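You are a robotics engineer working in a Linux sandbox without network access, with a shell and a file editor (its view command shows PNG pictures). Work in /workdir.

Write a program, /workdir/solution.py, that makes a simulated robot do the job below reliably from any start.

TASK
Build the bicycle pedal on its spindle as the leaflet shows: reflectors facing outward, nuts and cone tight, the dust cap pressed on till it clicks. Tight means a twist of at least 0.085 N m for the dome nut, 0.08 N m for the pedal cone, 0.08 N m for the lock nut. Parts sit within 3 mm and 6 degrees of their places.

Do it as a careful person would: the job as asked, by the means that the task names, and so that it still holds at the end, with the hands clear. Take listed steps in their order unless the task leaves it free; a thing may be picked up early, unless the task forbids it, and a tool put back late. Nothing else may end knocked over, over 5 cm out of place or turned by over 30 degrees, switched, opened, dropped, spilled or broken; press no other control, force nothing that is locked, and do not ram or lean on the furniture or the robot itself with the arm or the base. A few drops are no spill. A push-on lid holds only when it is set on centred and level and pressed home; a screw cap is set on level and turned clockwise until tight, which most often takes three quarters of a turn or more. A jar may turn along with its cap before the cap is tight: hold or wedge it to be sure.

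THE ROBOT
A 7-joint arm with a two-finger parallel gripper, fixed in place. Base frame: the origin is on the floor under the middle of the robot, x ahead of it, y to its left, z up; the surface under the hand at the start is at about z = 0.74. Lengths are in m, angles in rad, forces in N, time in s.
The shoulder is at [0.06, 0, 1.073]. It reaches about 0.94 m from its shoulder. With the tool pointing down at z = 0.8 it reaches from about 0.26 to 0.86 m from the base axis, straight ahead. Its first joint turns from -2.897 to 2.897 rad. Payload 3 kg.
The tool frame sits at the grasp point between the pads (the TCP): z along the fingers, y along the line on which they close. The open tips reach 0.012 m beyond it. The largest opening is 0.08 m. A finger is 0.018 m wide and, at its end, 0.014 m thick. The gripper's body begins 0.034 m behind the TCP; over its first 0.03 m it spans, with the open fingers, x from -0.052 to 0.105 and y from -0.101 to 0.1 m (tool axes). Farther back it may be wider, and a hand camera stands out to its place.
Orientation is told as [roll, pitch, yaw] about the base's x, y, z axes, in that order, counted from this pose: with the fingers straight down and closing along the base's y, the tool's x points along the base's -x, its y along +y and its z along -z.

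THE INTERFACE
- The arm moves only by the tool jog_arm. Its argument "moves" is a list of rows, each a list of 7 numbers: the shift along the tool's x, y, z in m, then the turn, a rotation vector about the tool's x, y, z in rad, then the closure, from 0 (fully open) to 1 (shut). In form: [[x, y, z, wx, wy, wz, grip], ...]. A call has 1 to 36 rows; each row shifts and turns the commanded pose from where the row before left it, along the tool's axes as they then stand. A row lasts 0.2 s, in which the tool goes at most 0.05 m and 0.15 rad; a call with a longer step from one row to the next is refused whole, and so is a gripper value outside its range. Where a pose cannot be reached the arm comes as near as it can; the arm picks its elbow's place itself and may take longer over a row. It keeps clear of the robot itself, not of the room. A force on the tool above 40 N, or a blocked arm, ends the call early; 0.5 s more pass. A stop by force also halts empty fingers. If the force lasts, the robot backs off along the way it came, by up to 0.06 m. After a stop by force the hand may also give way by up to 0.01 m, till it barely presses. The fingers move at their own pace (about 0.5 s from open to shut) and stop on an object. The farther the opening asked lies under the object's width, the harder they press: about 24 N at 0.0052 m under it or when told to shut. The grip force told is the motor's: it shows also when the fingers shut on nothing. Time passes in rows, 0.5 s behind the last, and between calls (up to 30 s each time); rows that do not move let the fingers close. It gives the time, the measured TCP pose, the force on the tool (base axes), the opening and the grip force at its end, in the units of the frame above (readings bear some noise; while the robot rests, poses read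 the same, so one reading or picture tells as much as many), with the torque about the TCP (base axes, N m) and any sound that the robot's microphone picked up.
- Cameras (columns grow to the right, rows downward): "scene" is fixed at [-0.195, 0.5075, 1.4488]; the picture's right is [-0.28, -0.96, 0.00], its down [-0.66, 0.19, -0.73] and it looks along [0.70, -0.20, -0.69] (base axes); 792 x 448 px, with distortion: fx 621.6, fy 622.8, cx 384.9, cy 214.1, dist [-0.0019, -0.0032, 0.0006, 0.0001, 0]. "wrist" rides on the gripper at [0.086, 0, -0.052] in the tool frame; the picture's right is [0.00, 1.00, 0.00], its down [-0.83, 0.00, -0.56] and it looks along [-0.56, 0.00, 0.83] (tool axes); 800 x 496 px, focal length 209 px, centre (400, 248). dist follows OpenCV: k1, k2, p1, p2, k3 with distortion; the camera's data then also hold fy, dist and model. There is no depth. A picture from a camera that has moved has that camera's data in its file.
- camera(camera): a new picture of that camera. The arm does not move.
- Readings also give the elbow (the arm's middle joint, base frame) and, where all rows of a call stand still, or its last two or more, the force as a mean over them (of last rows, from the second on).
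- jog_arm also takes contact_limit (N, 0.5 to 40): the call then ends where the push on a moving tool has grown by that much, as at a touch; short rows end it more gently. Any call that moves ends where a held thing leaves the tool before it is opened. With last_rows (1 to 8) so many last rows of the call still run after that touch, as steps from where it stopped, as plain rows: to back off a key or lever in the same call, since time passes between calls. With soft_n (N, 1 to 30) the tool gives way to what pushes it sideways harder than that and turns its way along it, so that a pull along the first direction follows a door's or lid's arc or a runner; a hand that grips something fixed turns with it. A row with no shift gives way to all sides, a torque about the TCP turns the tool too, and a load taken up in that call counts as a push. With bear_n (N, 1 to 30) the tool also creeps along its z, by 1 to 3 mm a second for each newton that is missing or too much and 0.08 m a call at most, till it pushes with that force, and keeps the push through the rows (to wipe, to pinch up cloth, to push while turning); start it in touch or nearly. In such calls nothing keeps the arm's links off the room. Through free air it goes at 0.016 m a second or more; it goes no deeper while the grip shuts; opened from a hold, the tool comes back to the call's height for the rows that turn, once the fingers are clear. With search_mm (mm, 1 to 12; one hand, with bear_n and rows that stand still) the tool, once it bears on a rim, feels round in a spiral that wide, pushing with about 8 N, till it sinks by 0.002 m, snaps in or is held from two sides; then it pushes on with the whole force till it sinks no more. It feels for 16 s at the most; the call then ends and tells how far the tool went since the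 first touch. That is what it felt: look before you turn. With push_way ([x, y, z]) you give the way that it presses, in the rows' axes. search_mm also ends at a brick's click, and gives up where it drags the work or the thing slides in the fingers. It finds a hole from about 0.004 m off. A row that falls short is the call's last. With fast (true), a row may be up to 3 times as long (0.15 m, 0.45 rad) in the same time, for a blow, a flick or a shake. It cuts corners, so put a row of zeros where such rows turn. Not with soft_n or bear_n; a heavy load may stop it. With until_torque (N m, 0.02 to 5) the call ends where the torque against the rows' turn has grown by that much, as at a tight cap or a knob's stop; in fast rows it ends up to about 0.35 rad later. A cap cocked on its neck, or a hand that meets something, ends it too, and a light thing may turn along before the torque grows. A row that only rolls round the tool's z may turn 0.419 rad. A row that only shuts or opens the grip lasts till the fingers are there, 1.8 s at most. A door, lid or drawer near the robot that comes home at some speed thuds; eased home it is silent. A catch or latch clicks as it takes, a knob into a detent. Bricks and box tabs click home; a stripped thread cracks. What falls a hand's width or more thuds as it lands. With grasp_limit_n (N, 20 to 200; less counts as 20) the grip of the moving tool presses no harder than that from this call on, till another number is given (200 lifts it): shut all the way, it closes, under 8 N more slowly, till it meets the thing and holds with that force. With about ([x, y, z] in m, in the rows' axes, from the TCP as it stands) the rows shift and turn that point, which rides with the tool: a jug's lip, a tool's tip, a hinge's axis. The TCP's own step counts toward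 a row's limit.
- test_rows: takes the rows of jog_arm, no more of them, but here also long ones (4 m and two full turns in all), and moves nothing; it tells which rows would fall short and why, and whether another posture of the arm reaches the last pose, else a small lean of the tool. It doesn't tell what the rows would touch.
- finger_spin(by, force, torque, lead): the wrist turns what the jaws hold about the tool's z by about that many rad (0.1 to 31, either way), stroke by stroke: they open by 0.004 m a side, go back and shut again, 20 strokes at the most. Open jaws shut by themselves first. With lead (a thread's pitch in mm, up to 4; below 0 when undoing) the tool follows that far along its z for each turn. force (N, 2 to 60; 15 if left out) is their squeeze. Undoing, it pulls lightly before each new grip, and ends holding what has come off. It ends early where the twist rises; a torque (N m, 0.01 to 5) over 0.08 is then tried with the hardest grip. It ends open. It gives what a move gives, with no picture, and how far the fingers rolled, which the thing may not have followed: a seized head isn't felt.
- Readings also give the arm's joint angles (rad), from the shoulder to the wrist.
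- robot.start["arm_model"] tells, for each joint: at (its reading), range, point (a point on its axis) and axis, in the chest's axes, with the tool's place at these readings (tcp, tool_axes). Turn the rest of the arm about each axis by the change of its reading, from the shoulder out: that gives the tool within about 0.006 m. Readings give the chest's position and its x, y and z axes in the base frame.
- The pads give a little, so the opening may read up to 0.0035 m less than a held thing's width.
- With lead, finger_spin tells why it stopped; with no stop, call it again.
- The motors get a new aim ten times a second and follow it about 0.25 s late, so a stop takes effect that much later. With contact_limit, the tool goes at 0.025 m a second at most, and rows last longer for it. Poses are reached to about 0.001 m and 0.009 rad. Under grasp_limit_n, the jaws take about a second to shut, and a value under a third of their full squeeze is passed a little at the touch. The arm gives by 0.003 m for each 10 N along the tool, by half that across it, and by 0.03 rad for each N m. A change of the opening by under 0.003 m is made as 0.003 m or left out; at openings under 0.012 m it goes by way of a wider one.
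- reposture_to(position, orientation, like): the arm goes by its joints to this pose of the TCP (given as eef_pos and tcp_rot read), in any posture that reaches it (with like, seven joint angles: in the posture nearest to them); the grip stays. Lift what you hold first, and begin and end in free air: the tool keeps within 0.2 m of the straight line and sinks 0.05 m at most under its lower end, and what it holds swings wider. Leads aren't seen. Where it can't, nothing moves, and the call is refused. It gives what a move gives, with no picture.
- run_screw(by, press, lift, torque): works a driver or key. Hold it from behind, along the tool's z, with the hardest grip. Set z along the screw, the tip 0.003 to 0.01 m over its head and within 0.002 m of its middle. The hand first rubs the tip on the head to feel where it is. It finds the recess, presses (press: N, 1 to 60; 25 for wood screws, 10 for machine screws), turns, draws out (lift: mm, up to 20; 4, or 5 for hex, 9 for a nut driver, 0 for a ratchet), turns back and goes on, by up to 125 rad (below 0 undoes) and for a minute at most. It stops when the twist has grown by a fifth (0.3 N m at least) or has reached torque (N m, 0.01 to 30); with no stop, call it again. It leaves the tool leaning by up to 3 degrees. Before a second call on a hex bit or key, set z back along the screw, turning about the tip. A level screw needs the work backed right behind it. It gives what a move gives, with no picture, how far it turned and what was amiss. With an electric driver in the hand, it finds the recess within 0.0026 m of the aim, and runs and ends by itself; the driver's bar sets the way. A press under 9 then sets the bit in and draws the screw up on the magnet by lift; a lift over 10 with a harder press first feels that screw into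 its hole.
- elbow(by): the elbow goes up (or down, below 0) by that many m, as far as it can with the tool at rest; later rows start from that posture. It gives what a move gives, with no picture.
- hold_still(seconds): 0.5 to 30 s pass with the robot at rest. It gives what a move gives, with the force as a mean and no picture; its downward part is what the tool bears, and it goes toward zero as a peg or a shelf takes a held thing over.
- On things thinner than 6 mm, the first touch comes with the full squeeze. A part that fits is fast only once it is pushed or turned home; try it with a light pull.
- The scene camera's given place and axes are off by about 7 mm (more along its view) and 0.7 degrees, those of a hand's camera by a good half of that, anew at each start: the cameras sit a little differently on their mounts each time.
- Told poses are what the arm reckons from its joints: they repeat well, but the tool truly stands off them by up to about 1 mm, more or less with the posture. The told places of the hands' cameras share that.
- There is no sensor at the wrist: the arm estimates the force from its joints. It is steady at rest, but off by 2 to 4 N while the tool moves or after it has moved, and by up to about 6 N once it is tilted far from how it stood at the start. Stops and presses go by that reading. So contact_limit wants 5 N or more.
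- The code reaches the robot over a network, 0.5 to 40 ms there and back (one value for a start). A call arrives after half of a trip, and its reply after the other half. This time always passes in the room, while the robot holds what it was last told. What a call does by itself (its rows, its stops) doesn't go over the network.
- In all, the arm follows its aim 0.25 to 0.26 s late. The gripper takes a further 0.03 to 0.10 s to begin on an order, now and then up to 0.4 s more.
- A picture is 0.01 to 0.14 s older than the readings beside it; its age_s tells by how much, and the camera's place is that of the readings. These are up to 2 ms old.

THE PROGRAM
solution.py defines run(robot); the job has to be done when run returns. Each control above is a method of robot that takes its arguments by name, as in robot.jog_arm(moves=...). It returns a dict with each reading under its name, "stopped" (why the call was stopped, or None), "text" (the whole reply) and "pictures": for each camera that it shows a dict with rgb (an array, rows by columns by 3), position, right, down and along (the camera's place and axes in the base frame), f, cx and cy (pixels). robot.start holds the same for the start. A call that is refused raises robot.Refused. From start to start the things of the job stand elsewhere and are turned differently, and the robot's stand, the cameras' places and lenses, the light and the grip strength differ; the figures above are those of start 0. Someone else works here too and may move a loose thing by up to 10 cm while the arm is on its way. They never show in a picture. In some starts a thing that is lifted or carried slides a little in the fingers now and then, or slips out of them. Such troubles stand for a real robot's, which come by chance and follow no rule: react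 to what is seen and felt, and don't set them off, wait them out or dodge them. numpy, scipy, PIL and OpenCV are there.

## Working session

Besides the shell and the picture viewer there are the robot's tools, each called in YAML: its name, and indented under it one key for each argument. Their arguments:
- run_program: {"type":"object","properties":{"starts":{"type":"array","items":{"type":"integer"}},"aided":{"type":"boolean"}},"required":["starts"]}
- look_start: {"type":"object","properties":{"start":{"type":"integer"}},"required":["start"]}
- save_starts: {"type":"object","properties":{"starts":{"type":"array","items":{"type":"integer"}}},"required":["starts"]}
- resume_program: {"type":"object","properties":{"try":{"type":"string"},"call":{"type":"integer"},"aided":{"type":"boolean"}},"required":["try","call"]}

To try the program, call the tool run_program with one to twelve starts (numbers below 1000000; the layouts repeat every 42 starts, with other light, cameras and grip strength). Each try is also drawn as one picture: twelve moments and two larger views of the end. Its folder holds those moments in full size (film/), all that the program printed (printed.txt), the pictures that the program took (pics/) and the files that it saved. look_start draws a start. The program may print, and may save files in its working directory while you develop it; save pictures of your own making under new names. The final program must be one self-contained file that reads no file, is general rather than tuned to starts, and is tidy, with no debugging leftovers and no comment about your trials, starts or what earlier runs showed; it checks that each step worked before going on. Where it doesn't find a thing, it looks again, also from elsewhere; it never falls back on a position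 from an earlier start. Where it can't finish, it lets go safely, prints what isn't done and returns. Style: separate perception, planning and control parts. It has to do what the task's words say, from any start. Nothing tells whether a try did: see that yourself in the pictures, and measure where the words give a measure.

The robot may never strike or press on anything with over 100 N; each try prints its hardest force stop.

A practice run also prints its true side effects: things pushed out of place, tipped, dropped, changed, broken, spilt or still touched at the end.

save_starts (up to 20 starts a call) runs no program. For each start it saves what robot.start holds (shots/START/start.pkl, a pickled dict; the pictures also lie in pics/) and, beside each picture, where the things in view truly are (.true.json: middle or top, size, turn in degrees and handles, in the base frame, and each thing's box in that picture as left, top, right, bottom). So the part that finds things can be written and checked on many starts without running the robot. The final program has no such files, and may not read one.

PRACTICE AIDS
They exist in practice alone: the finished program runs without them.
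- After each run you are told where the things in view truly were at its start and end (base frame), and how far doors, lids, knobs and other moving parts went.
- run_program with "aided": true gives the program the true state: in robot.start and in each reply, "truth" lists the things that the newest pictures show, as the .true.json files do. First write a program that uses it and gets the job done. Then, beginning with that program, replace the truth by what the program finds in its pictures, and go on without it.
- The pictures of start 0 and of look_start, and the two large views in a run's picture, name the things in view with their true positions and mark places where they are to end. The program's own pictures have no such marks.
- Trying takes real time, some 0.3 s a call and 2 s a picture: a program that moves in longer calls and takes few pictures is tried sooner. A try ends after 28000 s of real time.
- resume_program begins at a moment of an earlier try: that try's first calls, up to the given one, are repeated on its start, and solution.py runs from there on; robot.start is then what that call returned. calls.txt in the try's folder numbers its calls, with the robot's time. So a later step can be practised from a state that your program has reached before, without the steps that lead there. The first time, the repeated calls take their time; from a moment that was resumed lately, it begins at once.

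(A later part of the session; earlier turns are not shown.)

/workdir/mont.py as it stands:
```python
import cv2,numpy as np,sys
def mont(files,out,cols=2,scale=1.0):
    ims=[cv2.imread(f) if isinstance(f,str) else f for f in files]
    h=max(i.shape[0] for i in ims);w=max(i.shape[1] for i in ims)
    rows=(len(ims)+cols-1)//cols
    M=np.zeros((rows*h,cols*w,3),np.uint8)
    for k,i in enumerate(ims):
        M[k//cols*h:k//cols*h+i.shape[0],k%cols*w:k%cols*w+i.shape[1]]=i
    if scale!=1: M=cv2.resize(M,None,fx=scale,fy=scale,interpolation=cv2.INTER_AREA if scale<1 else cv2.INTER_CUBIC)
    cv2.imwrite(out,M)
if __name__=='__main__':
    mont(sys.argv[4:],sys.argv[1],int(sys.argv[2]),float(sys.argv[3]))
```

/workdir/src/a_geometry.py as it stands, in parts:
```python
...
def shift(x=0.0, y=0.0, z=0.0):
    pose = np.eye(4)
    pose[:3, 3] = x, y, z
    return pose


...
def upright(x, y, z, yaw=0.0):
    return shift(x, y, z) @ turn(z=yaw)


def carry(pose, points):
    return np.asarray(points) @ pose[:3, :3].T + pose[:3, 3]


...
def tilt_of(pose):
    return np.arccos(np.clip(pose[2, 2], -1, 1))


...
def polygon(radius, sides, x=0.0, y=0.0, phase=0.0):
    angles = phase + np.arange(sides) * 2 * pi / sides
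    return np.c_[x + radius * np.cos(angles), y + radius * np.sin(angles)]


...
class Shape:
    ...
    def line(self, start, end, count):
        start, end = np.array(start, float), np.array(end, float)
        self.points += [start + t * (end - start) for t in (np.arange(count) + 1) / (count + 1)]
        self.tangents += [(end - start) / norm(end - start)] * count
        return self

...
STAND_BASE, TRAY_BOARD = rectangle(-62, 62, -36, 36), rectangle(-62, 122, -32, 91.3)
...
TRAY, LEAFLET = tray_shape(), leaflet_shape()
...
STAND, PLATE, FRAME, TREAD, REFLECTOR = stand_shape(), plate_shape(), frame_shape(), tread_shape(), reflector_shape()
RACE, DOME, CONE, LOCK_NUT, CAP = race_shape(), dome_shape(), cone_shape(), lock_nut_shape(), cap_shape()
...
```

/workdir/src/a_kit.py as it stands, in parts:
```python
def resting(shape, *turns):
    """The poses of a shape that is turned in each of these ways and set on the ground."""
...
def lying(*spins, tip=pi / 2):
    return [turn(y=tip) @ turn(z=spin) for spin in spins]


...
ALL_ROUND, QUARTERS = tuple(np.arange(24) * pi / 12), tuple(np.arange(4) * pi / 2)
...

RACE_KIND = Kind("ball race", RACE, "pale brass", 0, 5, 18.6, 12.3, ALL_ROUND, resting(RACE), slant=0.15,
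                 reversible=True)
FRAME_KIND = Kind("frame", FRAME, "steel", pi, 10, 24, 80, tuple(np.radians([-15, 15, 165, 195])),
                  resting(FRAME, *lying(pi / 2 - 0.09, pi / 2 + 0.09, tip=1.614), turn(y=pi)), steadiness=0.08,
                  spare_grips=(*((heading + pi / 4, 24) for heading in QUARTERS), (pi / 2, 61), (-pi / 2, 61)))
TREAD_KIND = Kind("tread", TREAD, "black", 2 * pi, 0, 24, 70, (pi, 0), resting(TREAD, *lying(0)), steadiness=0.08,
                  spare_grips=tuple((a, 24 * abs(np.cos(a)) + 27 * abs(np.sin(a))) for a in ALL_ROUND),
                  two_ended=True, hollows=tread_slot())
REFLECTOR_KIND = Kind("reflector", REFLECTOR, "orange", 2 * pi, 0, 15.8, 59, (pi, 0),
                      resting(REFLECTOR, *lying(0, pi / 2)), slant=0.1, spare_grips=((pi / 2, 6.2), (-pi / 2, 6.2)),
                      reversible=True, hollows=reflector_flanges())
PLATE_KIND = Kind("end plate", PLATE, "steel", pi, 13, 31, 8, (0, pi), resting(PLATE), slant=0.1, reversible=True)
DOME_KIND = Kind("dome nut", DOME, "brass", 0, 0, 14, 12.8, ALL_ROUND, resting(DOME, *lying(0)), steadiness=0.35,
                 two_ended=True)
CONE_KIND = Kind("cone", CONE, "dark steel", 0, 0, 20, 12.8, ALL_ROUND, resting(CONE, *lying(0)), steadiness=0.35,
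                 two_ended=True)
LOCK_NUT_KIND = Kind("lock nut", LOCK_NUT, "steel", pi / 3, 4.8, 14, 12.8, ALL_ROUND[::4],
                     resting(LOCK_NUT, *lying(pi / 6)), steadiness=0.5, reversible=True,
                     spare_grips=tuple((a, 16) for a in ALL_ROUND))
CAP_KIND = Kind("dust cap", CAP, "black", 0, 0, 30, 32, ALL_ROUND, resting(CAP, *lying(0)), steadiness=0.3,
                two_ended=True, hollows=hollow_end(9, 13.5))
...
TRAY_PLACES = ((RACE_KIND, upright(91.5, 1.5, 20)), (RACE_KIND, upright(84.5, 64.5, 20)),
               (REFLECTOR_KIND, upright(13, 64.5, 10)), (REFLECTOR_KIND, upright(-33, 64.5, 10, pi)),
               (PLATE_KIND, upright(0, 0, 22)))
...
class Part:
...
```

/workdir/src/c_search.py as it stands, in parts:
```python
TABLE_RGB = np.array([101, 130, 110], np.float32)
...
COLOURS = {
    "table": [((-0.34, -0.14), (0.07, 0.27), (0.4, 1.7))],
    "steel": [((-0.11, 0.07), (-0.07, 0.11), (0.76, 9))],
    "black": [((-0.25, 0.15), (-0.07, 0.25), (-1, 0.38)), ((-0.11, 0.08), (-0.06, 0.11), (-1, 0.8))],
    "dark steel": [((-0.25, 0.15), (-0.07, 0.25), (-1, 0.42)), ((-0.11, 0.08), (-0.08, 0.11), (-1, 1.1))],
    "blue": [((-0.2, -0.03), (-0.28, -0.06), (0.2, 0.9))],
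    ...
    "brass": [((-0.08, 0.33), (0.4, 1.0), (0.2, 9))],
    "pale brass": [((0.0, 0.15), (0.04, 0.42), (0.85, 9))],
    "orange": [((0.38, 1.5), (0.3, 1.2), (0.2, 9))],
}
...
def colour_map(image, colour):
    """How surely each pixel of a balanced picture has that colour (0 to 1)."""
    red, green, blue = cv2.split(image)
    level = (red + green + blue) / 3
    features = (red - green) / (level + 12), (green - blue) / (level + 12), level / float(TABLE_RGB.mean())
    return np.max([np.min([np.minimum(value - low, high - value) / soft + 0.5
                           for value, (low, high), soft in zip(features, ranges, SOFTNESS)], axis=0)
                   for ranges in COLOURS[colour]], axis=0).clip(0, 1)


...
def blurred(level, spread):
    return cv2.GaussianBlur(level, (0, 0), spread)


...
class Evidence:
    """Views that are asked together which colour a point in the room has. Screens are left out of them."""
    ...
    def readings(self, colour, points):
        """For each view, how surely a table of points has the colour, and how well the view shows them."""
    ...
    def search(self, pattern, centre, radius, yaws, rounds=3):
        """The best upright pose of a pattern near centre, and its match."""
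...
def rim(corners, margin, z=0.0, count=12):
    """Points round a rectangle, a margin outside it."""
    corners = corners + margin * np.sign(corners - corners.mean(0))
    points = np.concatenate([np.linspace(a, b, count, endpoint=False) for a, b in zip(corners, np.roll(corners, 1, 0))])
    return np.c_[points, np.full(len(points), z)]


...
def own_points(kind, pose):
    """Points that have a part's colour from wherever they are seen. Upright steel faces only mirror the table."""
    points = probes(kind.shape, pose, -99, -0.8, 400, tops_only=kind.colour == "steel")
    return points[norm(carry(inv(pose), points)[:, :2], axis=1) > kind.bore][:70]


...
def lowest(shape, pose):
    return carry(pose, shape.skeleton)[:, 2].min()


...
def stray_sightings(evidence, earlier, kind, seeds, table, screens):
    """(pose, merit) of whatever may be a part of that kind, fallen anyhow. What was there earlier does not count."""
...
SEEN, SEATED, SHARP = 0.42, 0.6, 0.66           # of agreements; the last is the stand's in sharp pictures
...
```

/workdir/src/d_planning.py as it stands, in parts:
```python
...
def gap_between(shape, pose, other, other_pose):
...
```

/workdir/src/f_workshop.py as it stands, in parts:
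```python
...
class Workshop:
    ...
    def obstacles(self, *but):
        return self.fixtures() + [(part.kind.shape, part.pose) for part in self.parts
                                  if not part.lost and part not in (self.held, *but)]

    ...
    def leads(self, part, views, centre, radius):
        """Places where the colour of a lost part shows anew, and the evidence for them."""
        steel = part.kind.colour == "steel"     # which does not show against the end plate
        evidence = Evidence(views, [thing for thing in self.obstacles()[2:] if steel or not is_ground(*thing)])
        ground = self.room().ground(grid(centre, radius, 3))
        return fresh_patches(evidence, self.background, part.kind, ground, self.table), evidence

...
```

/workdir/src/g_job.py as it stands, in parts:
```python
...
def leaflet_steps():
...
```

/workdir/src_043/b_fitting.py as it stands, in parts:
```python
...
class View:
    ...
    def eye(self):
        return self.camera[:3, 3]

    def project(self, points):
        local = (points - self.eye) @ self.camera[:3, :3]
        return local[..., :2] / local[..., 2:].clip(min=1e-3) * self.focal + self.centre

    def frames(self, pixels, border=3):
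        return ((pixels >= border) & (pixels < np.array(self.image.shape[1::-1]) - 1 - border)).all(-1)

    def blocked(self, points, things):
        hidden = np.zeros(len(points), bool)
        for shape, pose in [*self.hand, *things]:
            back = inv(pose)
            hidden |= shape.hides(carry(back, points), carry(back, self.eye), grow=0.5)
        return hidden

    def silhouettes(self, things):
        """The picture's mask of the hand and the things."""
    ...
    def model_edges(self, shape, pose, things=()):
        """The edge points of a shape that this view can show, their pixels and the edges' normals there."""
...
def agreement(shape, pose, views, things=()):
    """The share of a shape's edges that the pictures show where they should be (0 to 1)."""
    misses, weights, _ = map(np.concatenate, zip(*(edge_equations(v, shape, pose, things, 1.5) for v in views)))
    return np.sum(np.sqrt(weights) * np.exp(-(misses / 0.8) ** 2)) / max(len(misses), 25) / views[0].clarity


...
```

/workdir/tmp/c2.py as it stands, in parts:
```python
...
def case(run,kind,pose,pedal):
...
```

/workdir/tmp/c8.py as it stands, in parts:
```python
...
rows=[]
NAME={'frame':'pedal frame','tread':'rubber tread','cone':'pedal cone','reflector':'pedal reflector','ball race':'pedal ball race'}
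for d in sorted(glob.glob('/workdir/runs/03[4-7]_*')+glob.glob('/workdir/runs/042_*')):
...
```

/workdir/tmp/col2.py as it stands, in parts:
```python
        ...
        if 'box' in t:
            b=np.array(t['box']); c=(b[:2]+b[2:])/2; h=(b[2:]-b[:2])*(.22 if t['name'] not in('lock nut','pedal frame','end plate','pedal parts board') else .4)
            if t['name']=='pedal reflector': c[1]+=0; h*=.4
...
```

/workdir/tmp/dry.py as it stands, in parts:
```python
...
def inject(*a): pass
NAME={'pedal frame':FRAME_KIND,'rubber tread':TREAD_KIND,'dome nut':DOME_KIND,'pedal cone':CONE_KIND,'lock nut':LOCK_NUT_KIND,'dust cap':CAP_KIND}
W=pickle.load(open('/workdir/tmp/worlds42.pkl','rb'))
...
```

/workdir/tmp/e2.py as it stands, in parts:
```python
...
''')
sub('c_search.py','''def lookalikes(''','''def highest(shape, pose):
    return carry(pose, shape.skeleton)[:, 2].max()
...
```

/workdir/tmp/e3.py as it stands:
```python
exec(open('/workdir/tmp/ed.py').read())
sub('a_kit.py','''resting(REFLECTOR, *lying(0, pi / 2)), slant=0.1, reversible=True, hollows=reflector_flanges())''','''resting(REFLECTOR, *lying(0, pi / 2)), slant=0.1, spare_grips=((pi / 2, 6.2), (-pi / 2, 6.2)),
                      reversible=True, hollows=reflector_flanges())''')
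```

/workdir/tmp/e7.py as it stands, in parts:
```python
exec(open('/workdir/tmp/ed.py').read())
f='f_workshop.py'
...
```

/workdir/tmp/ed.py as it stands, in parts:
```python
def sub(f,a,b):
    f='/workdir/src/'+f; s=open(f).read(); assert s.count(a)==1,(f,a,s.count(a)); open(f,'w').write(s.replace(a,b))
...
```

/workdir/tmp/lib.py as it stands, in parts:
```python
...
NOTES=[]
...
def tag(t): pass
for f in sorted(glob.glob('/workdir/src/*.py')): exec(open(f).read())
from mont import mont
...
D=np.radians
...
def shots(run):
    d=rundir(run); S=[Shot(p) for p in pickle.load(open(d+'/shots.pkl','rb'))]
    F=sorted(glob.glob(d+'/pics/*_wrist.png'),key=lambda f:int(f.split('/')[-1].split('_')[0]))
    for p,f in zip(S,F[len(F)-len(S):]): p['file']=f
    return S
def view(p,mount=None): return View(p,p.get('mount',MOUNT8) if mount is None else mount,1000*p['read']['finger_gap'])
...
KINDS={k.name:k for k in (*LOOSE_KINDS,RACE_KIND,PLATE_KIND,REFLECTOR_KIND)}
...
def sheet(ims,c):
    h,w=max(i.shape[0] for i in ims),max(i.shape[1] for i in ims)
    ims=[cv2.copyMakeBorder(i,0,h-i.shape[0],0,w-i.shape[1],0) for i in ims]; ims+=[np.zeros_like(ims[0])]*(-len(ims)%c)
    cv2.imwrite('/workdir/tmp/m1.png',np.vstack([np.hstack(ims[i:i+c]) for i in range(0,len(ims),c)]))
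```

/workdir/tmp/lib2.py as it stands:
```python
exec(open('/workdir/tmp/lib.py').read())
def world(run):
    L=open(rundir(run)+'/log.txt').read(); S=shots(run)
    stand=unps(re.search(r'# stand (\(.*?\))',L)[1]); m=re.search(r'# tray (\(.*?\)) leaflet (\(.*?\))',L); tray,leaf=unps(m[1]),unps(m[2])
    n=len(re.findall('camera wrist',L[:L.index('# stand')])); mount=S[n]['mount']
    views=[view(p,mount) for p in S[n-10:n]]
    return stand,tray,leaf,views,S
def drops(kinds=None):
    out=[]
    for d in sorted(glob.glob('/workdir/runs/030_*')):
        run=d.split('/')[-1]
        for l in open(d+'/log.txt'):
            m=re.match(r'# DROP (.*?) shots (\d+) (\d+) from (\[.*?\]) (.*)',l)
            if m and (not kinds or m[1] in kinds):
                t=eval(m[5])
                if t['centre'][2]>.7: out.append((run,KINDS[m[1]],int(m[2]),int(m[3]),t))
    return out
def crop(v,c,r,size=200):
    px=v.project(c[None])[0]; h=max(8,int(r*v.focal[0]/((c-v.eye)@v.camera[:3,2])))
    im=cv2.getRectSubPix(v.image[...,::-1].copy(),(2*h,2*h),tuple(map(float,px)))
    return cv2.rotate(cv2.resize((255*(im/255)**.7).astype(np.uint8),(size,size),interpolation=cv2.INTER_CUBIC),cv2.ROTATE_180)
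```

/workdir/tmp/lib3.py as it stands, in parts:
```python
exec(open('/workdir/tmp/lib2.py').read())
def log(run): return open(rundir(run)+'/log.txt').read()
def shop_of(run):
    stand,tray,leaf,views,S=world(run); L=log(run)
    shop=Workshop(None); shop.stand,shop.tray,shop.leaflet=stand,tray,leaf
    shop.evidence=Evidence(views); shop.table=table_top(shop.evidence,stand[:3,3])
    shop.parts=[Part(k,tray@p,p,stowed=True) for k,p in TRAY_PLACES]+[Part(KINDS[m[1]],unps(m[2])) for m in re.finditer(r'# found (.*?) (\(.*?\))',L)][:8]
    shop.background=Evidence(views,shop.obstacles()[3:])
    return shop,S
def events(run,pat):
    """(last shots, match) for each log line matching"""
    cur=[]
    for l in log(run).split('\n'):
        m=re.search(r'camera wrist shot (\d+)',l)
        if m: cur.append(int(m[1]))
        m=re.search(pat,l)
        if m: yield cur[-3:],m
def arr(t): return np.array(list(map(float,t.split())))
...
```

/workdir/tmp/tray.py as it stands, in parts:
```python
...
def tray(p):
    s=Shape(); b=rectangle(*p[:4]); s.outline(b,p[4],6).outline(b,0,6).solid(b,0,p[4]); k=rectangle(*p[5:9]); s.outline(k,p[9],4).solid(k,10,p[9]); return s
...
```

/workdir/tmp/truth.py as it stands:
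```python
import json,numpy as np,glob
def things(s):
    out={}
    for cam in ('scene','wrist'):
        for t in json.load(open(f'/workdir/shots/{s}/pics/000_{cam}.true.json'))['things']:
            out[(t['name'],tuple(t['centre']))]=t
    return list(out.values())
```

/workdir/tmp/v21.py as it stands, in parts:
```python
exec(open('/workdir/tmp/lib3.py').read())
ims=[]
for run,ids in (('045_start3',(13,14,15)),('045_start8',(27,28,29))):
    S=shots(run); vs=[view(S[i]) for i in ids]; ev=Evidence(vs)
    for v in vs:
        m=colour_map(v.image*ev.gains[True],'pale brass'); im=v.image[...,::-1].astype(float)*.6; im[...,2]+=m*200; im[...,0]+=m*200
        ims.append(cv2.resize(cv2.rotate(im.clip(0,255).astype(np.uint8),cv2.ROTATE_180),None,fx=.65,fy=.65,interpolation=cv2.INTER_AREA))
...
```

```bash
cd /workdir; cat > tmp/sb.py <<'EOF'
# sighting benchmark over aided runs. usage: sb.py srcdir kinds part/parts [patch.py]
import sys
exec(open('/workdir/tmp/lib3.py').read().replace("exec(open('/workdir/tmp/lib2.py').read())",""),globals()) if False else None
src=sys.argv[1] if len(sys.argv)>1 and sys.argv[1].startswith('src') else 'src'
exec(open('/workdir/tmp/lib.py').read().replace('/workdir/src/','/workdir/'+src+'/'))
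exec(open('/workdir/tmp/lib2.py').read().split('\n',1)[1]); exec(open('/workdir/tmp/lib3.py').read().split('\n',1)[1])
import time; cv2.setNumThreads(1)
TN={'pedal ball race':RACE_KIND,'pedal frame':FRAME_KIND,'rubber tread':TREAD_KIND,'pedal reflector':REFLECTOR_KIND,'end plate':PLATE_KIND,'dome nut':DOME_KIND,'pedal cone':CONE_KIND,'lock nut':LOCK_NUT_KIND,'dust cap':CAP_KIND}
def cases(kinds):
    out=[]
    for d in sorted(glob.glob('/workdir/runs/0*')):
        run=d.split('/')[-1]
        if not '033'<=run[:3] or run[:3] in ('038','039','040','041') or not glob.glob(d+'/shots.pkl'): continue
        L=log(run); steps=0; n=0; cur=[]
        for l in L.split('\n'):
            m=re.search(r'camera wrist shot (\d+)',l)
            if m: cur.append(int(m[1]))
            if l.startswith('# STEP'): steps+=1; n=0
            if 'accept' in l: n=0
            m=re.search(r'SIGHTING (.*?) \[(.*?)\]',l)
            if m and (not kinds or m[1] in kinds):
                n+=1
                if n<=3: out.append((run,KINDS[m[1]],cur[-3:],arr(m[2]),max(steps-1,0)))
    return out
@lru_cache(1)
def base(run): return shop_of(run)
def setup(case):
    run,kind,ids,place,done=case; shop,S=base(run); shop=__import__('copy').copy(shop)
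    T={}
    for i in ids:
        for t in S[i]['truth'] or (): T[(t['name'],tuple(np.round(np.array(t['centre'])*200)))]=t
    T=list(T.values()); C=lambda t:1000*np.array(t['centre'])
    for t in T:
        if t['name']=='pedal parts board':
            tr=upright(*C(t)[:2],740,D(t['yaw']))@shift(-30,-29.65)
            if norm((tr-shop.tray)[:2,3])>4: shop.tray=tr
    home=[Part(k,shop.tray@p,p,stowed=True) for k,p in TRAY_PLACES]+shop.parts[5:]
    steps=leaflet_steps(); parts=[]
    for st in steps[:done]:
        st.part=Part(st.kind,(shop.stand if st.carrier is None else st.carrier.part.pose)@st.seat,fitted=True); parts.append(st.part)
    lost=[]
    for t in T:
        k=TN.get(t['name'])
        if k is None or any(p.kind is k and norm(carry(p.pose,k.shape.middle)-C(t))<8 for p in parts): continue
        h=[p for p in home if p.kind is k and norm(carry(p.pose,k.shape.middle)-C(t))<4]
        if h: parts.append(h[0])
        elif k is kind: lost.append(t)
        elif t['tilt']==0: parts.append(Part(k,upright(*C(t),D(t['yaw']))@shift(*-k.shape.middle)))
    shop.parts=parts; part=Part(kind,shift(*place),lost=True)
    clar=min(1,float(re.search(r'cal (\d\.\d+)',log(run))[1])/SHARP); vs=[view(S[i]) for i in ids]
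    for v in vs: v.clarity=clar
    return shop,part,vs,place,[t for t in lost if norm((C(t)-place)[:2])<150]
def test(n,case):
    shop,part,vs,place,lost=setup(case); k=part.kind; t0=time.time(); NOTES.clear()
    seeds,ev=shop.leads(part,vs,place,130)
    R=sorted(stray_sightings(ev,shop.background,k,seeds[:8],shop.table,shop.obstacles()),key=lambda r:-r[1])
    err=lambda p:min([norm(carry(p,k.shape.middle)-1000*np.array(t['centre'])) for t in lost],default=999)
    near=[r for r in R if err(r[0])<22]; far=[r for r in R if err(r[0])>=22]
    s='%d %s %s '%(n,case[0].replace('_start','/'),k.name[-4:])
    if lost: s+='z%d t%d '%(1000*lost[0]['centre'][2]-740,lost[0]['tilt'])+('T %.2f e%.1f t%.0f'%(near[0][1],err(near[0][0]),np.degrees(tilt_of(near[0][0]))) if near else 'MISSED')
    print(s,'| F %.2f'%(far[0][1] if far else 0),flush=True); return near,far
if sys.argv[0].endswith('sb.py'):
    CS=cases(sys.argv[2].split(',') if sys.argv[2]!='all' else None); a,b=map(int,sys.argv[3].split('/'))
    for f in sys.argv[4:]: exec(open(f).read())
    runs=sorted({c[0] for c in CS})
    for n,c in enumerate(CS):
        if runs.index(c[0])%b==a:
            try: test(n,c)
            except Exception as e: print(n,c[0],'ERR',repr(e)[:80])
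EOF
cat > tmp/sb.sh <<'EOF'
# sb.sh out src kinds [patch]
o=$1; shift; s=$1; k=$2; shift; shift
python3 tmp/sb.py $s "$k" 0/2 "$@" > tmp/sb_a.txt 2>&1 & python3 tmp/sb.py $s "$k" 1/2 "$@" > tmp/sb_b.txt 2>&1; wait
sort -n tmp/sb_a.txt tmp/sb_b.txt > tmp/sb_$o.txt
EOF
time sh tmp/sb.sh race0 src "ball race"; cat tmp/sb_race0.txt | cut -c1-100
```

```text
0 033/20 race  | F 0.60
1 033/22 race  | F 1.12
2 033/25 race z12 t0 T 1.54 e0.8 t0 | F 1.17
3 033/25 race z12 t0 T 1.64 e0.6 t0 | F 1.08
4 033/25 race  | F 0.00
5 033/28 race  | F 0.73
6 033/28 race  | F 0.91
7 034/20 race  | F 0.52
8 034/21 race z12 t180 T 1.17 e1.1 t0 | F 0.68
9 035/21 race z18 t62 MISSED | F 0.43
10 035/21 race  | F 0.00
11 035/21 race z18 t62 MISSED | F 1.04
12 036/79 race z12 t180 T 0.86 e1.8 t0 | F 1.11
13 036/79 race z12 t180 T 1.03 e1.9 t0 | F 0.00
14 036/79 race z12 t180 T 1.06 e1.9 t0 | F 0.21
15 036/81 race  | F 0.55
16 036/83 race z28 t0 T 1.10 e0.8 t0 | F 0.00
17 036/83 race  | F 0.00
18 036/83 race  | F 0.00
19 037/54 race z28 t0 T 0.97 e1.7 t0 | F 0.90
20 037/54 race z28 t0 T 1.05 e1.0 t0 | F 0.78
21 037/54 race z28 t0 T 1.12 e1.1 t0 | F 0.26
22 037/54 race z28 t0 T 1.02 e1.5 t0 | F 0.28
23 037/54 race  | F 0.40
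24 037/54 race  | F 0.26
25 037/54 race  | F 0.00
26 037/54 race z28 t0 T 1.00 e1.2 t0 | F 0.63
27 037/54 race z28 t0 T 1.09 e1.2 t0 | F 0.43
28 037/54 race z28 t0 T 1.02 e1.5 t0 | F 0.72
29 037/54 race z28 t0 T 1.12 e1.4 t0 | F 1.13
30 037/54 race  | F 0.39
31 037/54 race z28 t0 T 1.10 e1.3 t0 | F 0.47
32 037/54 race z28 t0 T 1.05 e1.5 t0 | F 0.20
33 037/54 race  | F 0.19
34 037/63 race  | F 0.83
35 037/63 race  | F 0.59
36 037/66 race  | F 0.76
37 037/72 race  | F 0.57
38 037/72 race  | F 0.67
39 037/75 race z28 t0 T 0.93 e1.2 t0 | F 0.00
40 037/75 race  | F 0.29
41 037/75 race  | F 1.07
42 037/75 race z2 t0 T 1.15 e1.4 t0 | F 0.00
43 042/84 race  | F 0.58
44 042/84 race  | F 0.58
45 042/99 race  | F 0.77
46 042/99 race  | F 0.00
47 045/27 race z11 t0 T 1.16 e1.3 t2 | F 0.00
48 045/27 race z2 t0 T 1.25 e1.4 t0 | F 0.44
49 045/27 race z2 t0 T 1.42 e1.6 t0 | F 0.88
50 045/3 race z18 t90 T 0.24 e9.8 t53 | F 0.84
51 045/3 race  | F 0.88
52 045/3 race z18 t90 T 0.34 e7.8 t57 | F 0.67
53 045/8 race z11 t0 T 0.98 e1.7 t3 | F 0.00
54 045/8 race  | F 0.37
55 045/8 race  | F 0.39
56 045/8 race z8 t50 T 0.66 e9.4 t63 | F 0.29
57 045/8 race z8 t50 MISSED | F 0.71
58 045/8 race  | F 0.16
real	1m8.874s
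user	1m57.787s
sys	0m0.789s
```

```bash
cd /workdir; cat > tmp/v22.py <<'EOF'
exec(open('/workdir/tmp/sb.py').read())
CS=cases(['ball race']); ims=[]
def feats(img):
    r,g,b=cv2.split(img); l=(r+g+b)/3; return (r-g)/(l+12),(g-b)/(l+12),l/TABLE_RGB.mean()
def plot(sets,i,j,rng):
    im=np.full((330,330,3),255,np.uint8)
    for F,col in sets:
        x=((F[i]-rng[0])/(rng[1]-rng[0])*330).astype(int).clip(0,329); y=(329-(F[j]-rng[2])/(rng[3]-rng[2])*330).astype(int).clip(0,329); im[y,x]=col
    for t in np.arange(-1,3,.2 if j==1 else .2):
        x=int((t-rng[0])/(rng[1]-rng[0])*330); y=int(329-(t-rng[2])/(rng[3]-rng[2])*330); cv2.line(im,(x,325),(x,329),0); cv2.line(im,(0,y),(4,y),0); cv2.putText(im,'%.1f'%t,(x-8,322),0,.3,0); cv2.putText(im,'%.1f'%t,(5,y+3),0,.3,0)
    return im
for n in (2,12,19,39,50,56):
    shop,part,vs,place,lost=setup(CS[n]); c=1000*np.array(lost[0]['centre']); ev=Evidence(vs); A=[];B=[]
    for v in vs:
        F=np.array(feats(v.image*ev.gains[True])); m=np.zeros(v.image.shape[:2],np.uint8); px=v.project(c[None])[0]; r=7.5*v.focal[0]/norm(c-v.eye)
        cv2.circle(m,tuple(px.astype(int)),int(r),1,-1); A.append(F[:,m>0])
        t=cv2.dilate(v.silhouettes([(TRAY,shop.tray)]).astype(np.uint8),np.ones((7,7)))*(v.silhouettes([(p.kind.shape,p.pose) for p in shop.parts if p.kind is not PLATE_KIND])<.5); cv2.circle(t,tuple(px.astype(int)),int(r*1.8),0,-1); B.append(F[:,t>0])
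    A,B=np.concatenate(A,1),np.concatenate(B,1)
    ims.append(np.vstack([plot([(B,(200,160,120)),(A,(0,0,200))],0,1,(-.4,.6,-.2,1.2)),plot([(B,(200,160,120)),(A,(0,0,200))],1,2,(-.2,1.2,0,2.6))]))
sheet(ims,6)
EOF
python3 tmp/v22.py
```

```text
(no output)
```

View /workdir/tmp/m1.png

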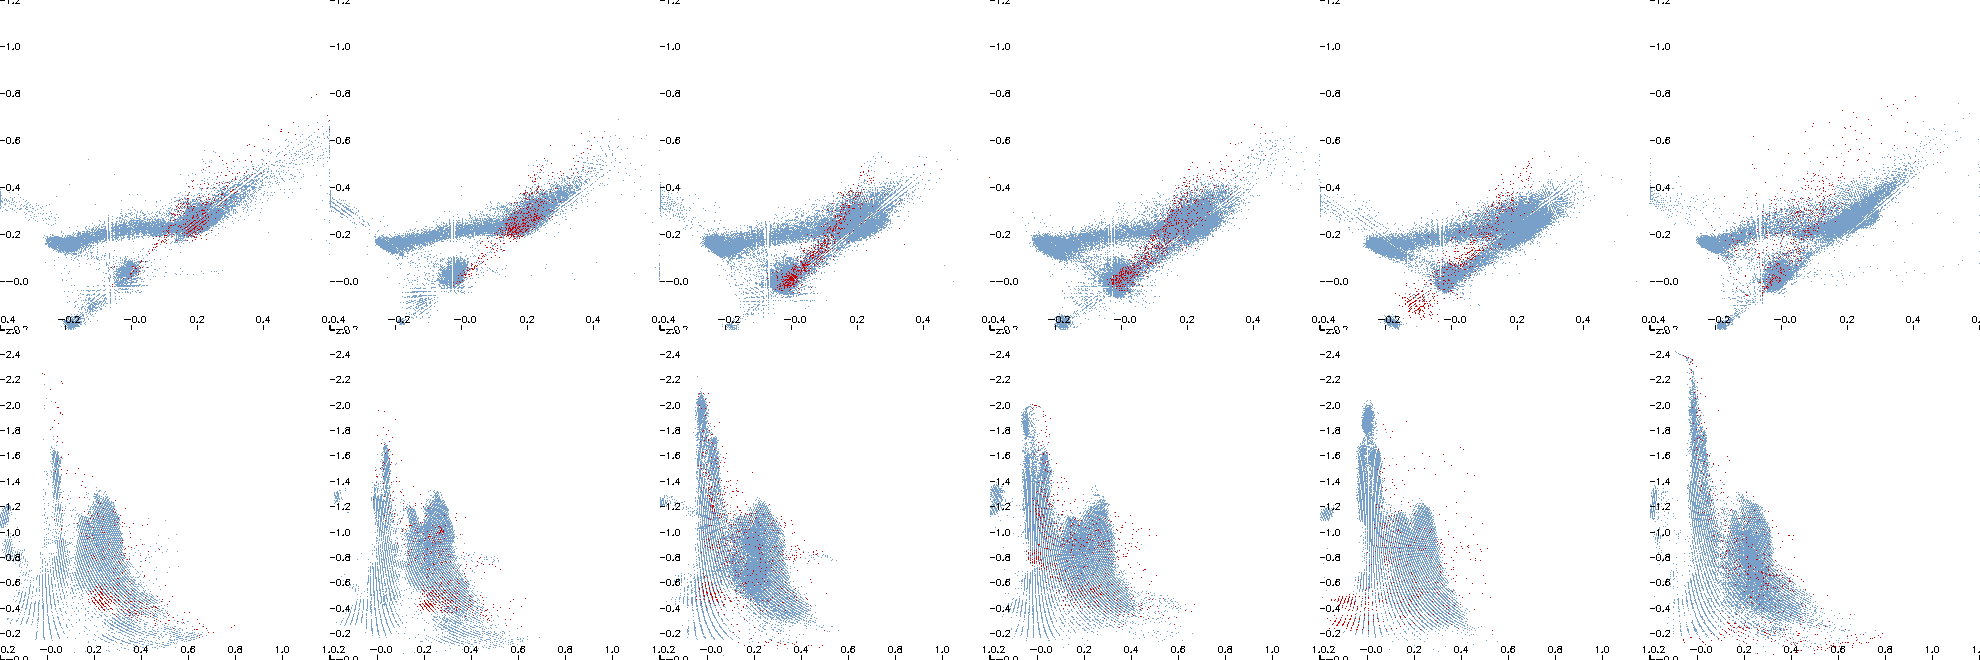

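```bash
cd /workdir; cat > tmp/v23.py <<'EOF'
exec(open('/workdir/tmp/sb.py').read())
CS=cases(['ball race']); ims=[]
def speckle(img):
    blue=np.log(img[...,2]+20); return np.sqrt(cv2.cornerMinEigenVal(blue,5).clip(min=0))
def cut(a,px,h=45): return cv2.resize(cv2.getRectSubPix(a,(2*h,2*h),tuple(map(float,px))),(150,150),interpolation=cv2.INTER_NEAREST)
rows=[]
for n,j in ((2,0),(12,1),(19,0),(39,2),(50,0),(56,1),(9,0),(8,1),(-1,0),(-2,0)):
    if n>=0:
        shop,part,vs,place,lost=setup(CS[n]); c=1000*np.array(lost[0]['centre']); v=vs[j]; g=Evidence(vs).gains[True]
    else:
        shop,S=shop_of('036_start79' if n==-1 else '045_start3'); v=shop.evidence.views[6]; c=carry(shop.parts[0].pose,[0,0,3]); g=shop.evidence.gains[True]
    img=v.image*g; px=v.project(c[None])[0]; sp=speckle(img)
    old=colour_map(img,'pale brass'); COLOURS['x']=[((-0.04,0.22),(0.08,0.6),(0.6,9))]; col=colour_map(blurred(img,1.2),'x')
    G=lambda a:cv2.cvtColor((255*a.clip(0,1)).astype(np.uint8),cv2.COLOR_GRAY2BGR)
    rows.append(np.vstack([cut(v.image[...,::-1].copy(),px),cut(G(old),px),cut(G(sp/.2),px),cut(G(col),px),cut(G(np.minimum(col,(sp-.05)/.04)),px)]))
sheet(rows,10)
EOF
python3 tmp/v23.py
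```

```text
(no output)
```

View /workdir/tmp/m1.png

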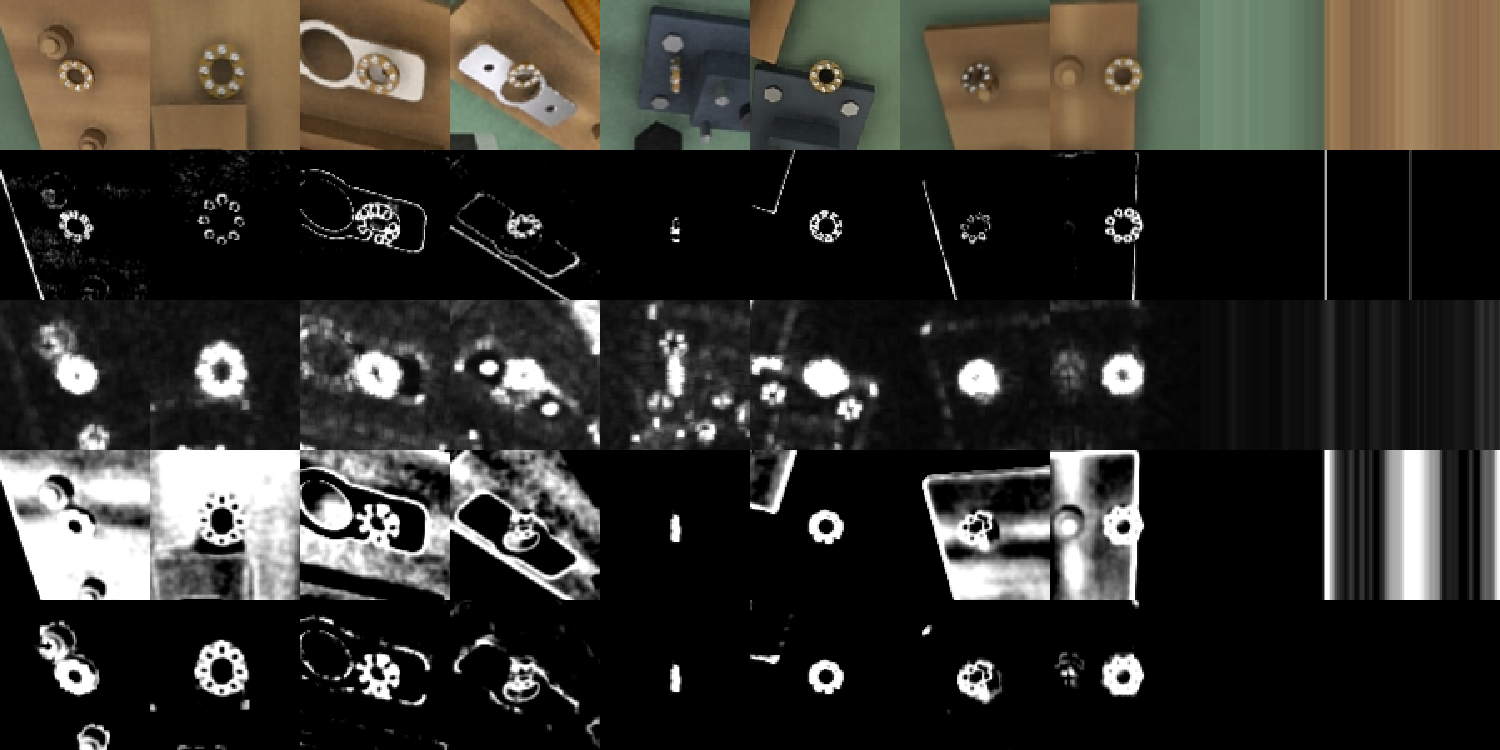

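```bash
cd /workdir; cat > tmp/v24.py <<'EOF'
exec(open('/workdir/tmp/sb.py').read())
def grain(img): return np.sqrt(cv2.cornerMinEigenVal(np.log(img[...,2]+20),5).clip(min=0))
for d in sorted(glob.glob('/workdir/runs/042_*')+glob.glob('/workdir/runs/037_*'))[:20]:
    run=d.split('/')[-1]; stand,tray,leaf,views,S=world(run); g=Evidence(views).gains[True]; R=[]; bg=[]
    for v in views:
        sp=grain(v.image*g)
        for k,p in TRAY_PLACES[:2]:
            pts=carry(tray@p,np.c_[polygon(7,12),[4]*12]); px=v.project(pts)
            if v.frames(px).all() and not v.blocked(pts,[(k2.shape,tray@q) for k2,q in TRAY_PLACES[2:]]+[(STAND,stand)]).any():
                R.append((v.focal[0]/((pts[0]-v.eye)@v.camera[:3,2]),np.median(sp[px[:,1].round().astype(int),px[:,0].round().astype(int)])))
        px=v.project(carry(tray,rim(TRAY_BOARD,-20,9.5))); px=px[v.frames(px)].round().astype(int); bg+=list(sp[px[:,1],px[:,0]])
    R=np.array(sorted(R)); print(run,re.search(r'cal (\S+)',log(run))[1],'bg %.3f'%np.median(bg),' '.join('%.1f:%.2f'%tuple(r) for r in R[np.linspace(0,len(R)-1,6).astype(int)]))
EOF
python3 tmp/v24.py
```

```text
037_start43 0.68 bg 0.032 0.6:0.32 0.7:0.39 0.7:0.35 0.7:0.40 0.8:0.42 0.9:0.31
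037_start46 0.74 bg 0.051 0.6:0.44 0.6:0.48 0.7:0.36 0.7:0.48 0.9:0.40 1.5:0.32
037_start51 0.72 bg 0.026 0.6:0.28 0.6:0.25 0.7:0.36 0.8:0.29 0.9:0.22 1.5:0.23
037_start54 0.63 bg 0.037 0.6:0.29 0.6:0.20 0.7:0.30 0.7:0.29 0.8:0.32 1.3:0.29
037_start55 0.67 bg 0.033 0.6:0.24 0.6:0.21 0.7:0.28 0.8:0.27 0.8:0.22 1.4:0.26
037_start63 0.63 bg 0.026 0.5:0.22 0.5:0.22 0.6:0.27 0.7:0.22 0.9:0.32 1.3:0.22
037_start66 0.64 bg 0.045 0.6:0.29 0.6:0.26 0.6:0.27 0.8:0.30 0.8:0.28 1.3:0.30
037_start72 0.69 bg 0.039 0.6:0.22 0.6:0.28 0.7:0.36 0.7:0.32 0.8:0.32 1.4:0.27
037_start75 0.69 bg 0.039 0.6:0.23 0.7:0.38 0.8:0.37 1.0:0.33 1.1:0.36 1.6:0.26
037_start83 0.69 bg 0.028 0.7:0.39 0.7:0.39 0.7:0.39 0.8:0.42 0.9:0.31 1.4:0.35
042_start100 0.52 bg 0.021 0.6:0.13 0.6:0.14 0.6:0.12 0.7:0.13 0.9:0.14 1.5:0.20
042_start84 0.67 bg 0.026 0.5:0.21 0.6:0.23 0.6:0.26 0.7:0.22 0.9:0.27 1.3:0.24
042_start87 0.55 bg 0.027 0.6:0.13 0.6:0.13 0.7:0.16 0.7:0.18 0.8:0.16 1.4:0.15
042_start89 0.70 bg 0.033 0.6:0.23 0.6:0.27 0.7:0.37 0.8:0.34 0.9:0.24 1.5:0.26
042_start90 0.63 bg 0.027 0.5:0.18 0.6:0.15 0.6:0.18 0.8:0.21 0.9:0.26 1.4:0.25
042_start91 0.67 bg 0.040 0.5:0.22 0.5:0.25 0.6:0.27 0.7:0.27 1.0:0.25 1.2:0.33
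042_start92 0.60 bg 0.040 0.5:0.21 0.6:0.23 0.6:0.17 0.7:0.22 0.9:0.21 1.3:0.30
042_start94 0.54 bg 0.025 0.6:0.18 0.6:0.12 0.6:0.17 0.8:0.17 0.9:0.21 1.5:0.20
042_start98 0.63 bg 0.037 0.6:0.26 0.6:0.23 0.6:0.26 0.8:0.34 0.8:0.25 1.4:0.26
042_start99 0.71 bg 0.041 0.5:0.32 0.6:0.40 0.6:0.44 0.8:0.44 1.0:0.40 1.3:0.31
```

```bash
cd /workdir; cp -r src src_045; cat > tmp/e8.py <<'EOF'
exec(open('/workdir/tmp/ed.py').read())
f='c_search.py'
sub(f,'''    "pale brass": [((0.0, 0.15), (0.04, 0.42), (0.85, 9))],
''','''    "speckled": [((-0.04, 0.22), (0.08, 0.6), (0.6, 9))],
''')
sub(f,'''    red, green, blue = cv2.split(image)
    level = (red + green + blue) / 3
''','''    most = 1
    if colour == "speckled":    # the balls and the cage of a race blend to the colour of wood, but not to its plainness
        grain = np.sqrt(cv2.cornerMinEigenVal(np.log(image[..., 2] + 20), 5).clip(min=1e-8))
        image, most = blurred(image, 1.2), ((grain / np.median(grain) - 3) / 1.5).clip(0, 1)
    red, green, blue = cv2.split(image)
    level = (red + green + blue) / 3
''')
sub(f,"for ranges in COLOURS[colour]], axis=0).clip(0, 1)","for ranges in COLOURS[colour]], axis=0).clip(0, most)")
f='a_kit.py'
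sub(f,'''RACE, "pale brass", 0, 5, 18.6, 12.3, ALL_ROUND, resting(RACE), slant=0.15,
                 reversible=True)''','''RACE, "speckled", 0, 5, 18.6, 12.3, ALL_ROUND, resting(RACE, *lying(0)), slant=0.15,
                 steadiness=0.5, reversible=True)''')
EOF
python3 tmp/e8.py; sh tmp/sb.sh race1 src "ball race"; paste <(cut -c1-60 tmp/sb_race0.txt) <(sed 's/.*race //' tmp/sb_race1.txt) | awk '/z[0-9]/{print} !/z[0-9]/{a=a" "$6">"$NF} END{print a}'
```

```text
2 033/25 race z12 t0 T 1.54 e0.8 t0 | F 1.17	z12 t0 T 1.91 e0.9 t4 | F 1.37
3 033/25 race z12 t0 T 1.64 e0.6 t0 | F 1.08	z12 t0 T 1.88 e0.6 t0 | F 1.69
8 034/21 race z12 t180 T 1.17 e1.1 t0 | F 0.68	z12 t180 T 1.41 e1.1 t0 | F 0.89
9 035/21 race z18 t62 MISSED | F 0.43	z18 t62 T 0.96 e6.9 t90 | F 0.72
11 035/21 race z18 t62 MISSED | F 1.04	z18 t62 T 0.83 e0.8 t90 | F 0.80
12 036/79 race z12 t180 T 0.86 e1.8 t0 | F 1.11	z12 t180 T 1.22 e1.8 t0 | F 0.91
13 036/79 race z12 t180 T 1.03 e1.9 t0 | F 0.00	z12 t180 T 1.25 e1.9 t0 | F 0.78
14 036/79 race z12 t180 T 1.06 e1.9 t0 | F 0.21	z12 t180 T 1.30 e1.9 t0 | F 0.76
16 036/83 race z28 t0 T 1.10 e0.8 t0 | F 0.00	z28 t0 T 1.47 e0.8 t0 | F 0.73
19 037/54 race z28 t0 T 0.97 e1.7 t0 | F 0.90	z28 t0 T 1.24 e1.7 t0 | F 0.85
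20 037/54 race z28 t0 T 1.05 e1.0 t0 | F 0.78	z28 t0 T 1.28 e1.0 t0 | F 0.70
21 037/54 race z28 t0 T 1.12 e1.1 t0 | F 0.26	z28 t0 T 1.31 e1.1 t0 | F 0.45
22 037/54 race z28 t0 T 1.02 e1.5 t0 | F 0.28	z28 t0 T 1.25 e1.5 t0 | F 0.77
26 037/54 race z28 t0 T 1.00 e1.2 t0 | F 0.63	z28 t0 T 1.07 e1.4 t0 | F 0.70
27 037/54 race z28 t0 T 1.09 e1.2 t0 | F 0.43	z28 t0 T 1.31 e1.2 t0 | F 0.66
28 037/54 race z28 t0 T 1.02 e1.5 t0 | F 0.72	z28 t0 T 1.20 e1.0 t0 | F 0.73
29 037/54 race z28 t0 T 1.12 e1.4 t0 | F 1.13	z28 t0 T 1.27 e1.4 t0 | F 0.69
31 037/54 race z28 t0 T 1.10 e1.3 t0 | F 0.47	z28 t0 T 1.18 e1.3 t0 | F 0.65
32 037/54 race z28 t0 T 1.05 e1.5 t0 | F 0.20	z28 t0 T 1.28 e1.6 t0 | F 0.87
39 037/75 race z28 t0 T 0.93 e1.2 t0 | F 0.00	z28 t0 T 1.20 e1.2 t0 | F 0.00
42 037/75 race z2 t0 T 1.15 e1.4 t0 | F 0.00	z2 t0 T 1.51 e1.4 t0 | F 0.00
47 045/27 race z11 t0 T 1.16 e1.3 t2 | F 0.00	z11 t0 T 1.32 e1.3 t1 | F 0.70
48 045/27 race z2 t0 T 1.25 e1.4 t0 | F 0.44	z2 t0 T 1.31 e1.9 t0 | F 0.50
49 045/27 race z2 t0 T 1.42 e1.6 t0 | F 0.88	z2 t0 T 1.59 e1.6 t0 | F 0.93
50 045/3 race z18 t90 T 0.24 e9.8 t53 | F 0.84	z18 t90 T 1.18 e1.7 t90 | F 0.54
52 045/3 race z18 t90 T 0.34 e7.8 t57 | F 0.67	z18 t90 T 1.02 e8.1 t49 | F 0.67
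53 045/8 race z11 t0 T 0.98 e1.7 t3 | F 0.00	z11 t0 T 1.47 e1.7 t2 | F 0.90
56 045/8 race z8 t50 T 0.66 e9.4 t63 | F 0.29	z8 t50 T 1.19 e1.4 t90 | F 1.02
57 045/8 race z8 t50 MISSED | F 0.71	z8 t50 T 0.99 e3.1 t83 | F 0.87
 0.60>0.70 1.12>0.83 0.00>0.00 0.73>0.92 0.91>0.81 0.52>0.66 0.00>0.83 0.55>0.71 0.00>0.77 0.00>0.80 0.40>1.00 0.26>0.87 0.00>0.84 0.39>0.92 0.19>0.90 0.83>0.85 0.59>0.95 0.76>0.50 0.57>0.53 0.67>0.60 0.29>0.85 1.07>1.28 0.58>1.04 0.58>0.87 0.77>0.73 0.00>0.89 0.88>0.95 0.37>1.12 0.39>1.08 0.16>0.65
```

```bash
cd /workdir; cat > tmp/p_det.py <<'EOF'
_test=test
def test(n,case):
    import io,contextlib
    with contextlib.redirect_stdout(io.StringIO()): near,far=_test(n,case)
    shop,part,vs,place,lost=setup(case); k=part.kind; seeds,ev=shop.leads(part,vs,place,130)
    for tagc,R in (('T',near[:1]),('F',[r for r in far[:1] if r[1]>.8])):
        for p,m in R:
            c=carry(p,k.shape.middle); pen=min(gap_between(k.shape,p,*o) for o in shop.obstacles()); pts=carry(p,own_points(k,np.eye(4)))
            sh=[(round(float(s[0].mean()),2) if w[0].mean()>.5 else None) for s,w,_ in ev.readings(k.colour,pts[None])]
            sc=agreement(k.shape,p,vs,shop.obstacles()); ne=sum(len(v.model_edges(k.shape,p,shop.obstacles())[1]) for v in vs)
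            print(n,tagc,'%.2f sc %.2f'%(m,sc),'tray',carry(inv(shop.tray),c).round().astype(int),'t%.0f pen %.1f'%(np.degrees(tilt_of(p)),min(pen,lowest(k.shape,p)-740)),sh,ne,flush=True)
EOF
sh tmp/sb.sh det src "ball race" tmp/p_det.py; grep " F " tmp/sb_det.txt; grep " T " tmp/sb_det.txt | awk 'NR%3==0 || $1>49 || $1==9 || $1==11'
```

```text
1 F 0.83 sc 0.28 tray [41 -4 23] t73 pen -0.8 [0.08, 0.42, 0.0] 103
2 F 1.37 sc 1.06 tray [-32   0  14] t83 pen -4.6 [0.31, 0.42, 0.27] 141
3 F 1.69 sc 1.27 tray [-57   8  12] t51 pen -2.3 [0.27, None, 0.56] 139
5 F 0.92 sc 0.66 tray [-61   3   7] t65 pen -2.5 [0.45, 0.14, 0.21] 94
6 F 0.81 sc 0.51 tray [96  2 19] t90 pen -1.5 [None, None, None] 96
8 F 0.89 sc 0.40 tray [45 -5 23] t83 pen -0.9 [0.9, 0.63, 0.76] 128
10 F 0.83 sc 0.44 tray [-631 -115    8] t73 pen -1.6 [0.71, 0.5, 0.45] 203
12 F 0.91 sc 0.33 tray [91  5 19] t90 pen 0.0 [0.43, 0.15, 0.53] 123
18 F 0.80 sc 0.38 tray [-693   20   10] t82 pen 0.1 [0.87, 0.31, 0.37] 230
19 F 0.85 sc 0.43 tray [86  6 20] t40 pen 3.7 [0.29, None, 0.42] 133
23 F 1.00 sc 0.33 tray [-513  -76   10] t79 pen 0.6 [0.03, 0.29, 0.09] 241
24 F 0.87 sc 0.42 tray [-734  -80    7] t73 pen -1.9 [0.0, 0.29, 0.2] 200
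25 F 0.84 sc 0.50 tray [-541  -37    9] t90 pen 0.0 [0.38, 0.43, 0.68] 175
30 F 0.92 sc 0.57 tray [-548  -42    9] t90 pen 0.0 [0.52, 0.85, 0.47] 185
32 F 0.87 sc 0.44 tray [91  2 14] t53 pen -4.3 [0.35, None, 0.4] 134
33 F 0.90 sc 0.44 tray [-736  -74    7] t84 pen -2.6 [0.21, 0.32, 0.28] 255
34 F 0.85 sc 0.40 tray [-45   1  19] t90 pen -0.5 [0.41, 0.11, 0.49] 58
35 F 0.95 sc 0.63 tray [-40  -4  33] t51 pen -0.0 [0.5, None, 0.35] 143
40 F 0.85 sc 0.45 tray [-525  -75    9] t90 pen 0.0 [0.51, 0.86, 0.98] 219
41 F 1.28 sc 0.85 tray [-11  10  28] t0 pen 0.0 [0.69, 0.62, None] 137
43 F 1.04 sc 0.47 tray [86 67 19] t90 pen -1.0 [None, None, None] 72
44 F 0.87 sc 0.57 tray [87 65 19] t90 pen -0.5 [None, None, None] 88
46 F 0.89 sc 0.50 tray [86 71 19] t90 pen -1.5 [None, None, None] 96
49 F 0.93 sc 0.46 tray [90  1 18] t43 pen 0.6 [0.37, None, 0.52] 165
51 F 0.95 sc 0.54 tray [-132   42   21] t50 pen 3.8 [0.46, 0.34, 0.33] 212
53 F 0.90 sc 0.34 tray [-57  52  19] t90 pen -0.0 [0.91, 0.44, 0.74] 142
54 F 1.12 sc 0.39 tray [-567 -181   10] t81 pen 0.1 [0.67, 0.52, 0.47] 237
55 F 1.08 sc 0.43 tray [-591 -141    9] t90 pen -0.0 [None, 0.02, 0.02] 141
56 F 1.02 sc 0.45 tray [88  0 19] t90 pen -0.0 [0.46, None, 0.38] 87
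57 F 0.87 sc 0.22 tray [-56  55  19] t90 pen -0.7 [0.47, None, 0.45] 66
8 T 1.41 sc 0.73 tray [ 88 -25  12] t0 pen 0.9 [0.99, 0.98, 0.99] 245
9 T 0.96 sc 0.41 tray [93 -2 19] t90 pen -0.0 [0.52, 0.42, 0.43] 178
11 T 0.83 sc 0.40 tray [96 -8 19] t90 pen -0.0 [0.4, 0.53, 0.49] 231
12 T 1.22 sc 0.68 tray [45 56 12] t0 pen 0.9 [0.81, 0.74, 0.79] 195
16 T 1.47 sc 0.81 tray [-48  75  27] t0 pen 0.0 [0.99, 1.0, 0.98] 219
21 T 1.31 sc 0.73 tray [-24   1  28] t0 pen 0.9 [0.61, 0.98, 0.95] 253
27 T 1.31 sc 0.73 tray [-24   1  28] t0 pen 0.9 [0.77, 0.78, 0.98] 245
31 T 1.18 sc 0.76 tray [-24   0  28] t0 pen 0.9 [0.69, 0.25, 0.95] 244
42 T 1.51 sc 0.75 tray [-282 -150    3] t0 pen 0.9 [0.98, 1.0, 0.91] 246
49 T 1.59 sc 0.83 tray [-81 -18   2] t0 pen 0.4 [0.97, 1.0, 0.99] 239
50 T 1.18 sc 0.63 tray [-136   44   17] t90 pen -0.0 [0.83, 0.8, 0.8] 169
52 T 1.02 sc 0.55 tray [-131   40   24] t49 pen 4.3 [0.5, 0.57, 0.37] 226
53 T 1.47 sc 0.85 tray [-79 -59  11] t2 pen 1.5 [0.83, 0.97, 0.82] 249
56 T 1.19 sc 0.61 tray [-58 -61   9] t90 pen 0.0 [0.57, 0.71, 0.33] 244
57 T 0.99 sc 0.49 tray [-61 -61  10] t83 pen -1.4 [0.53, 0.58, 0.38] 195
```

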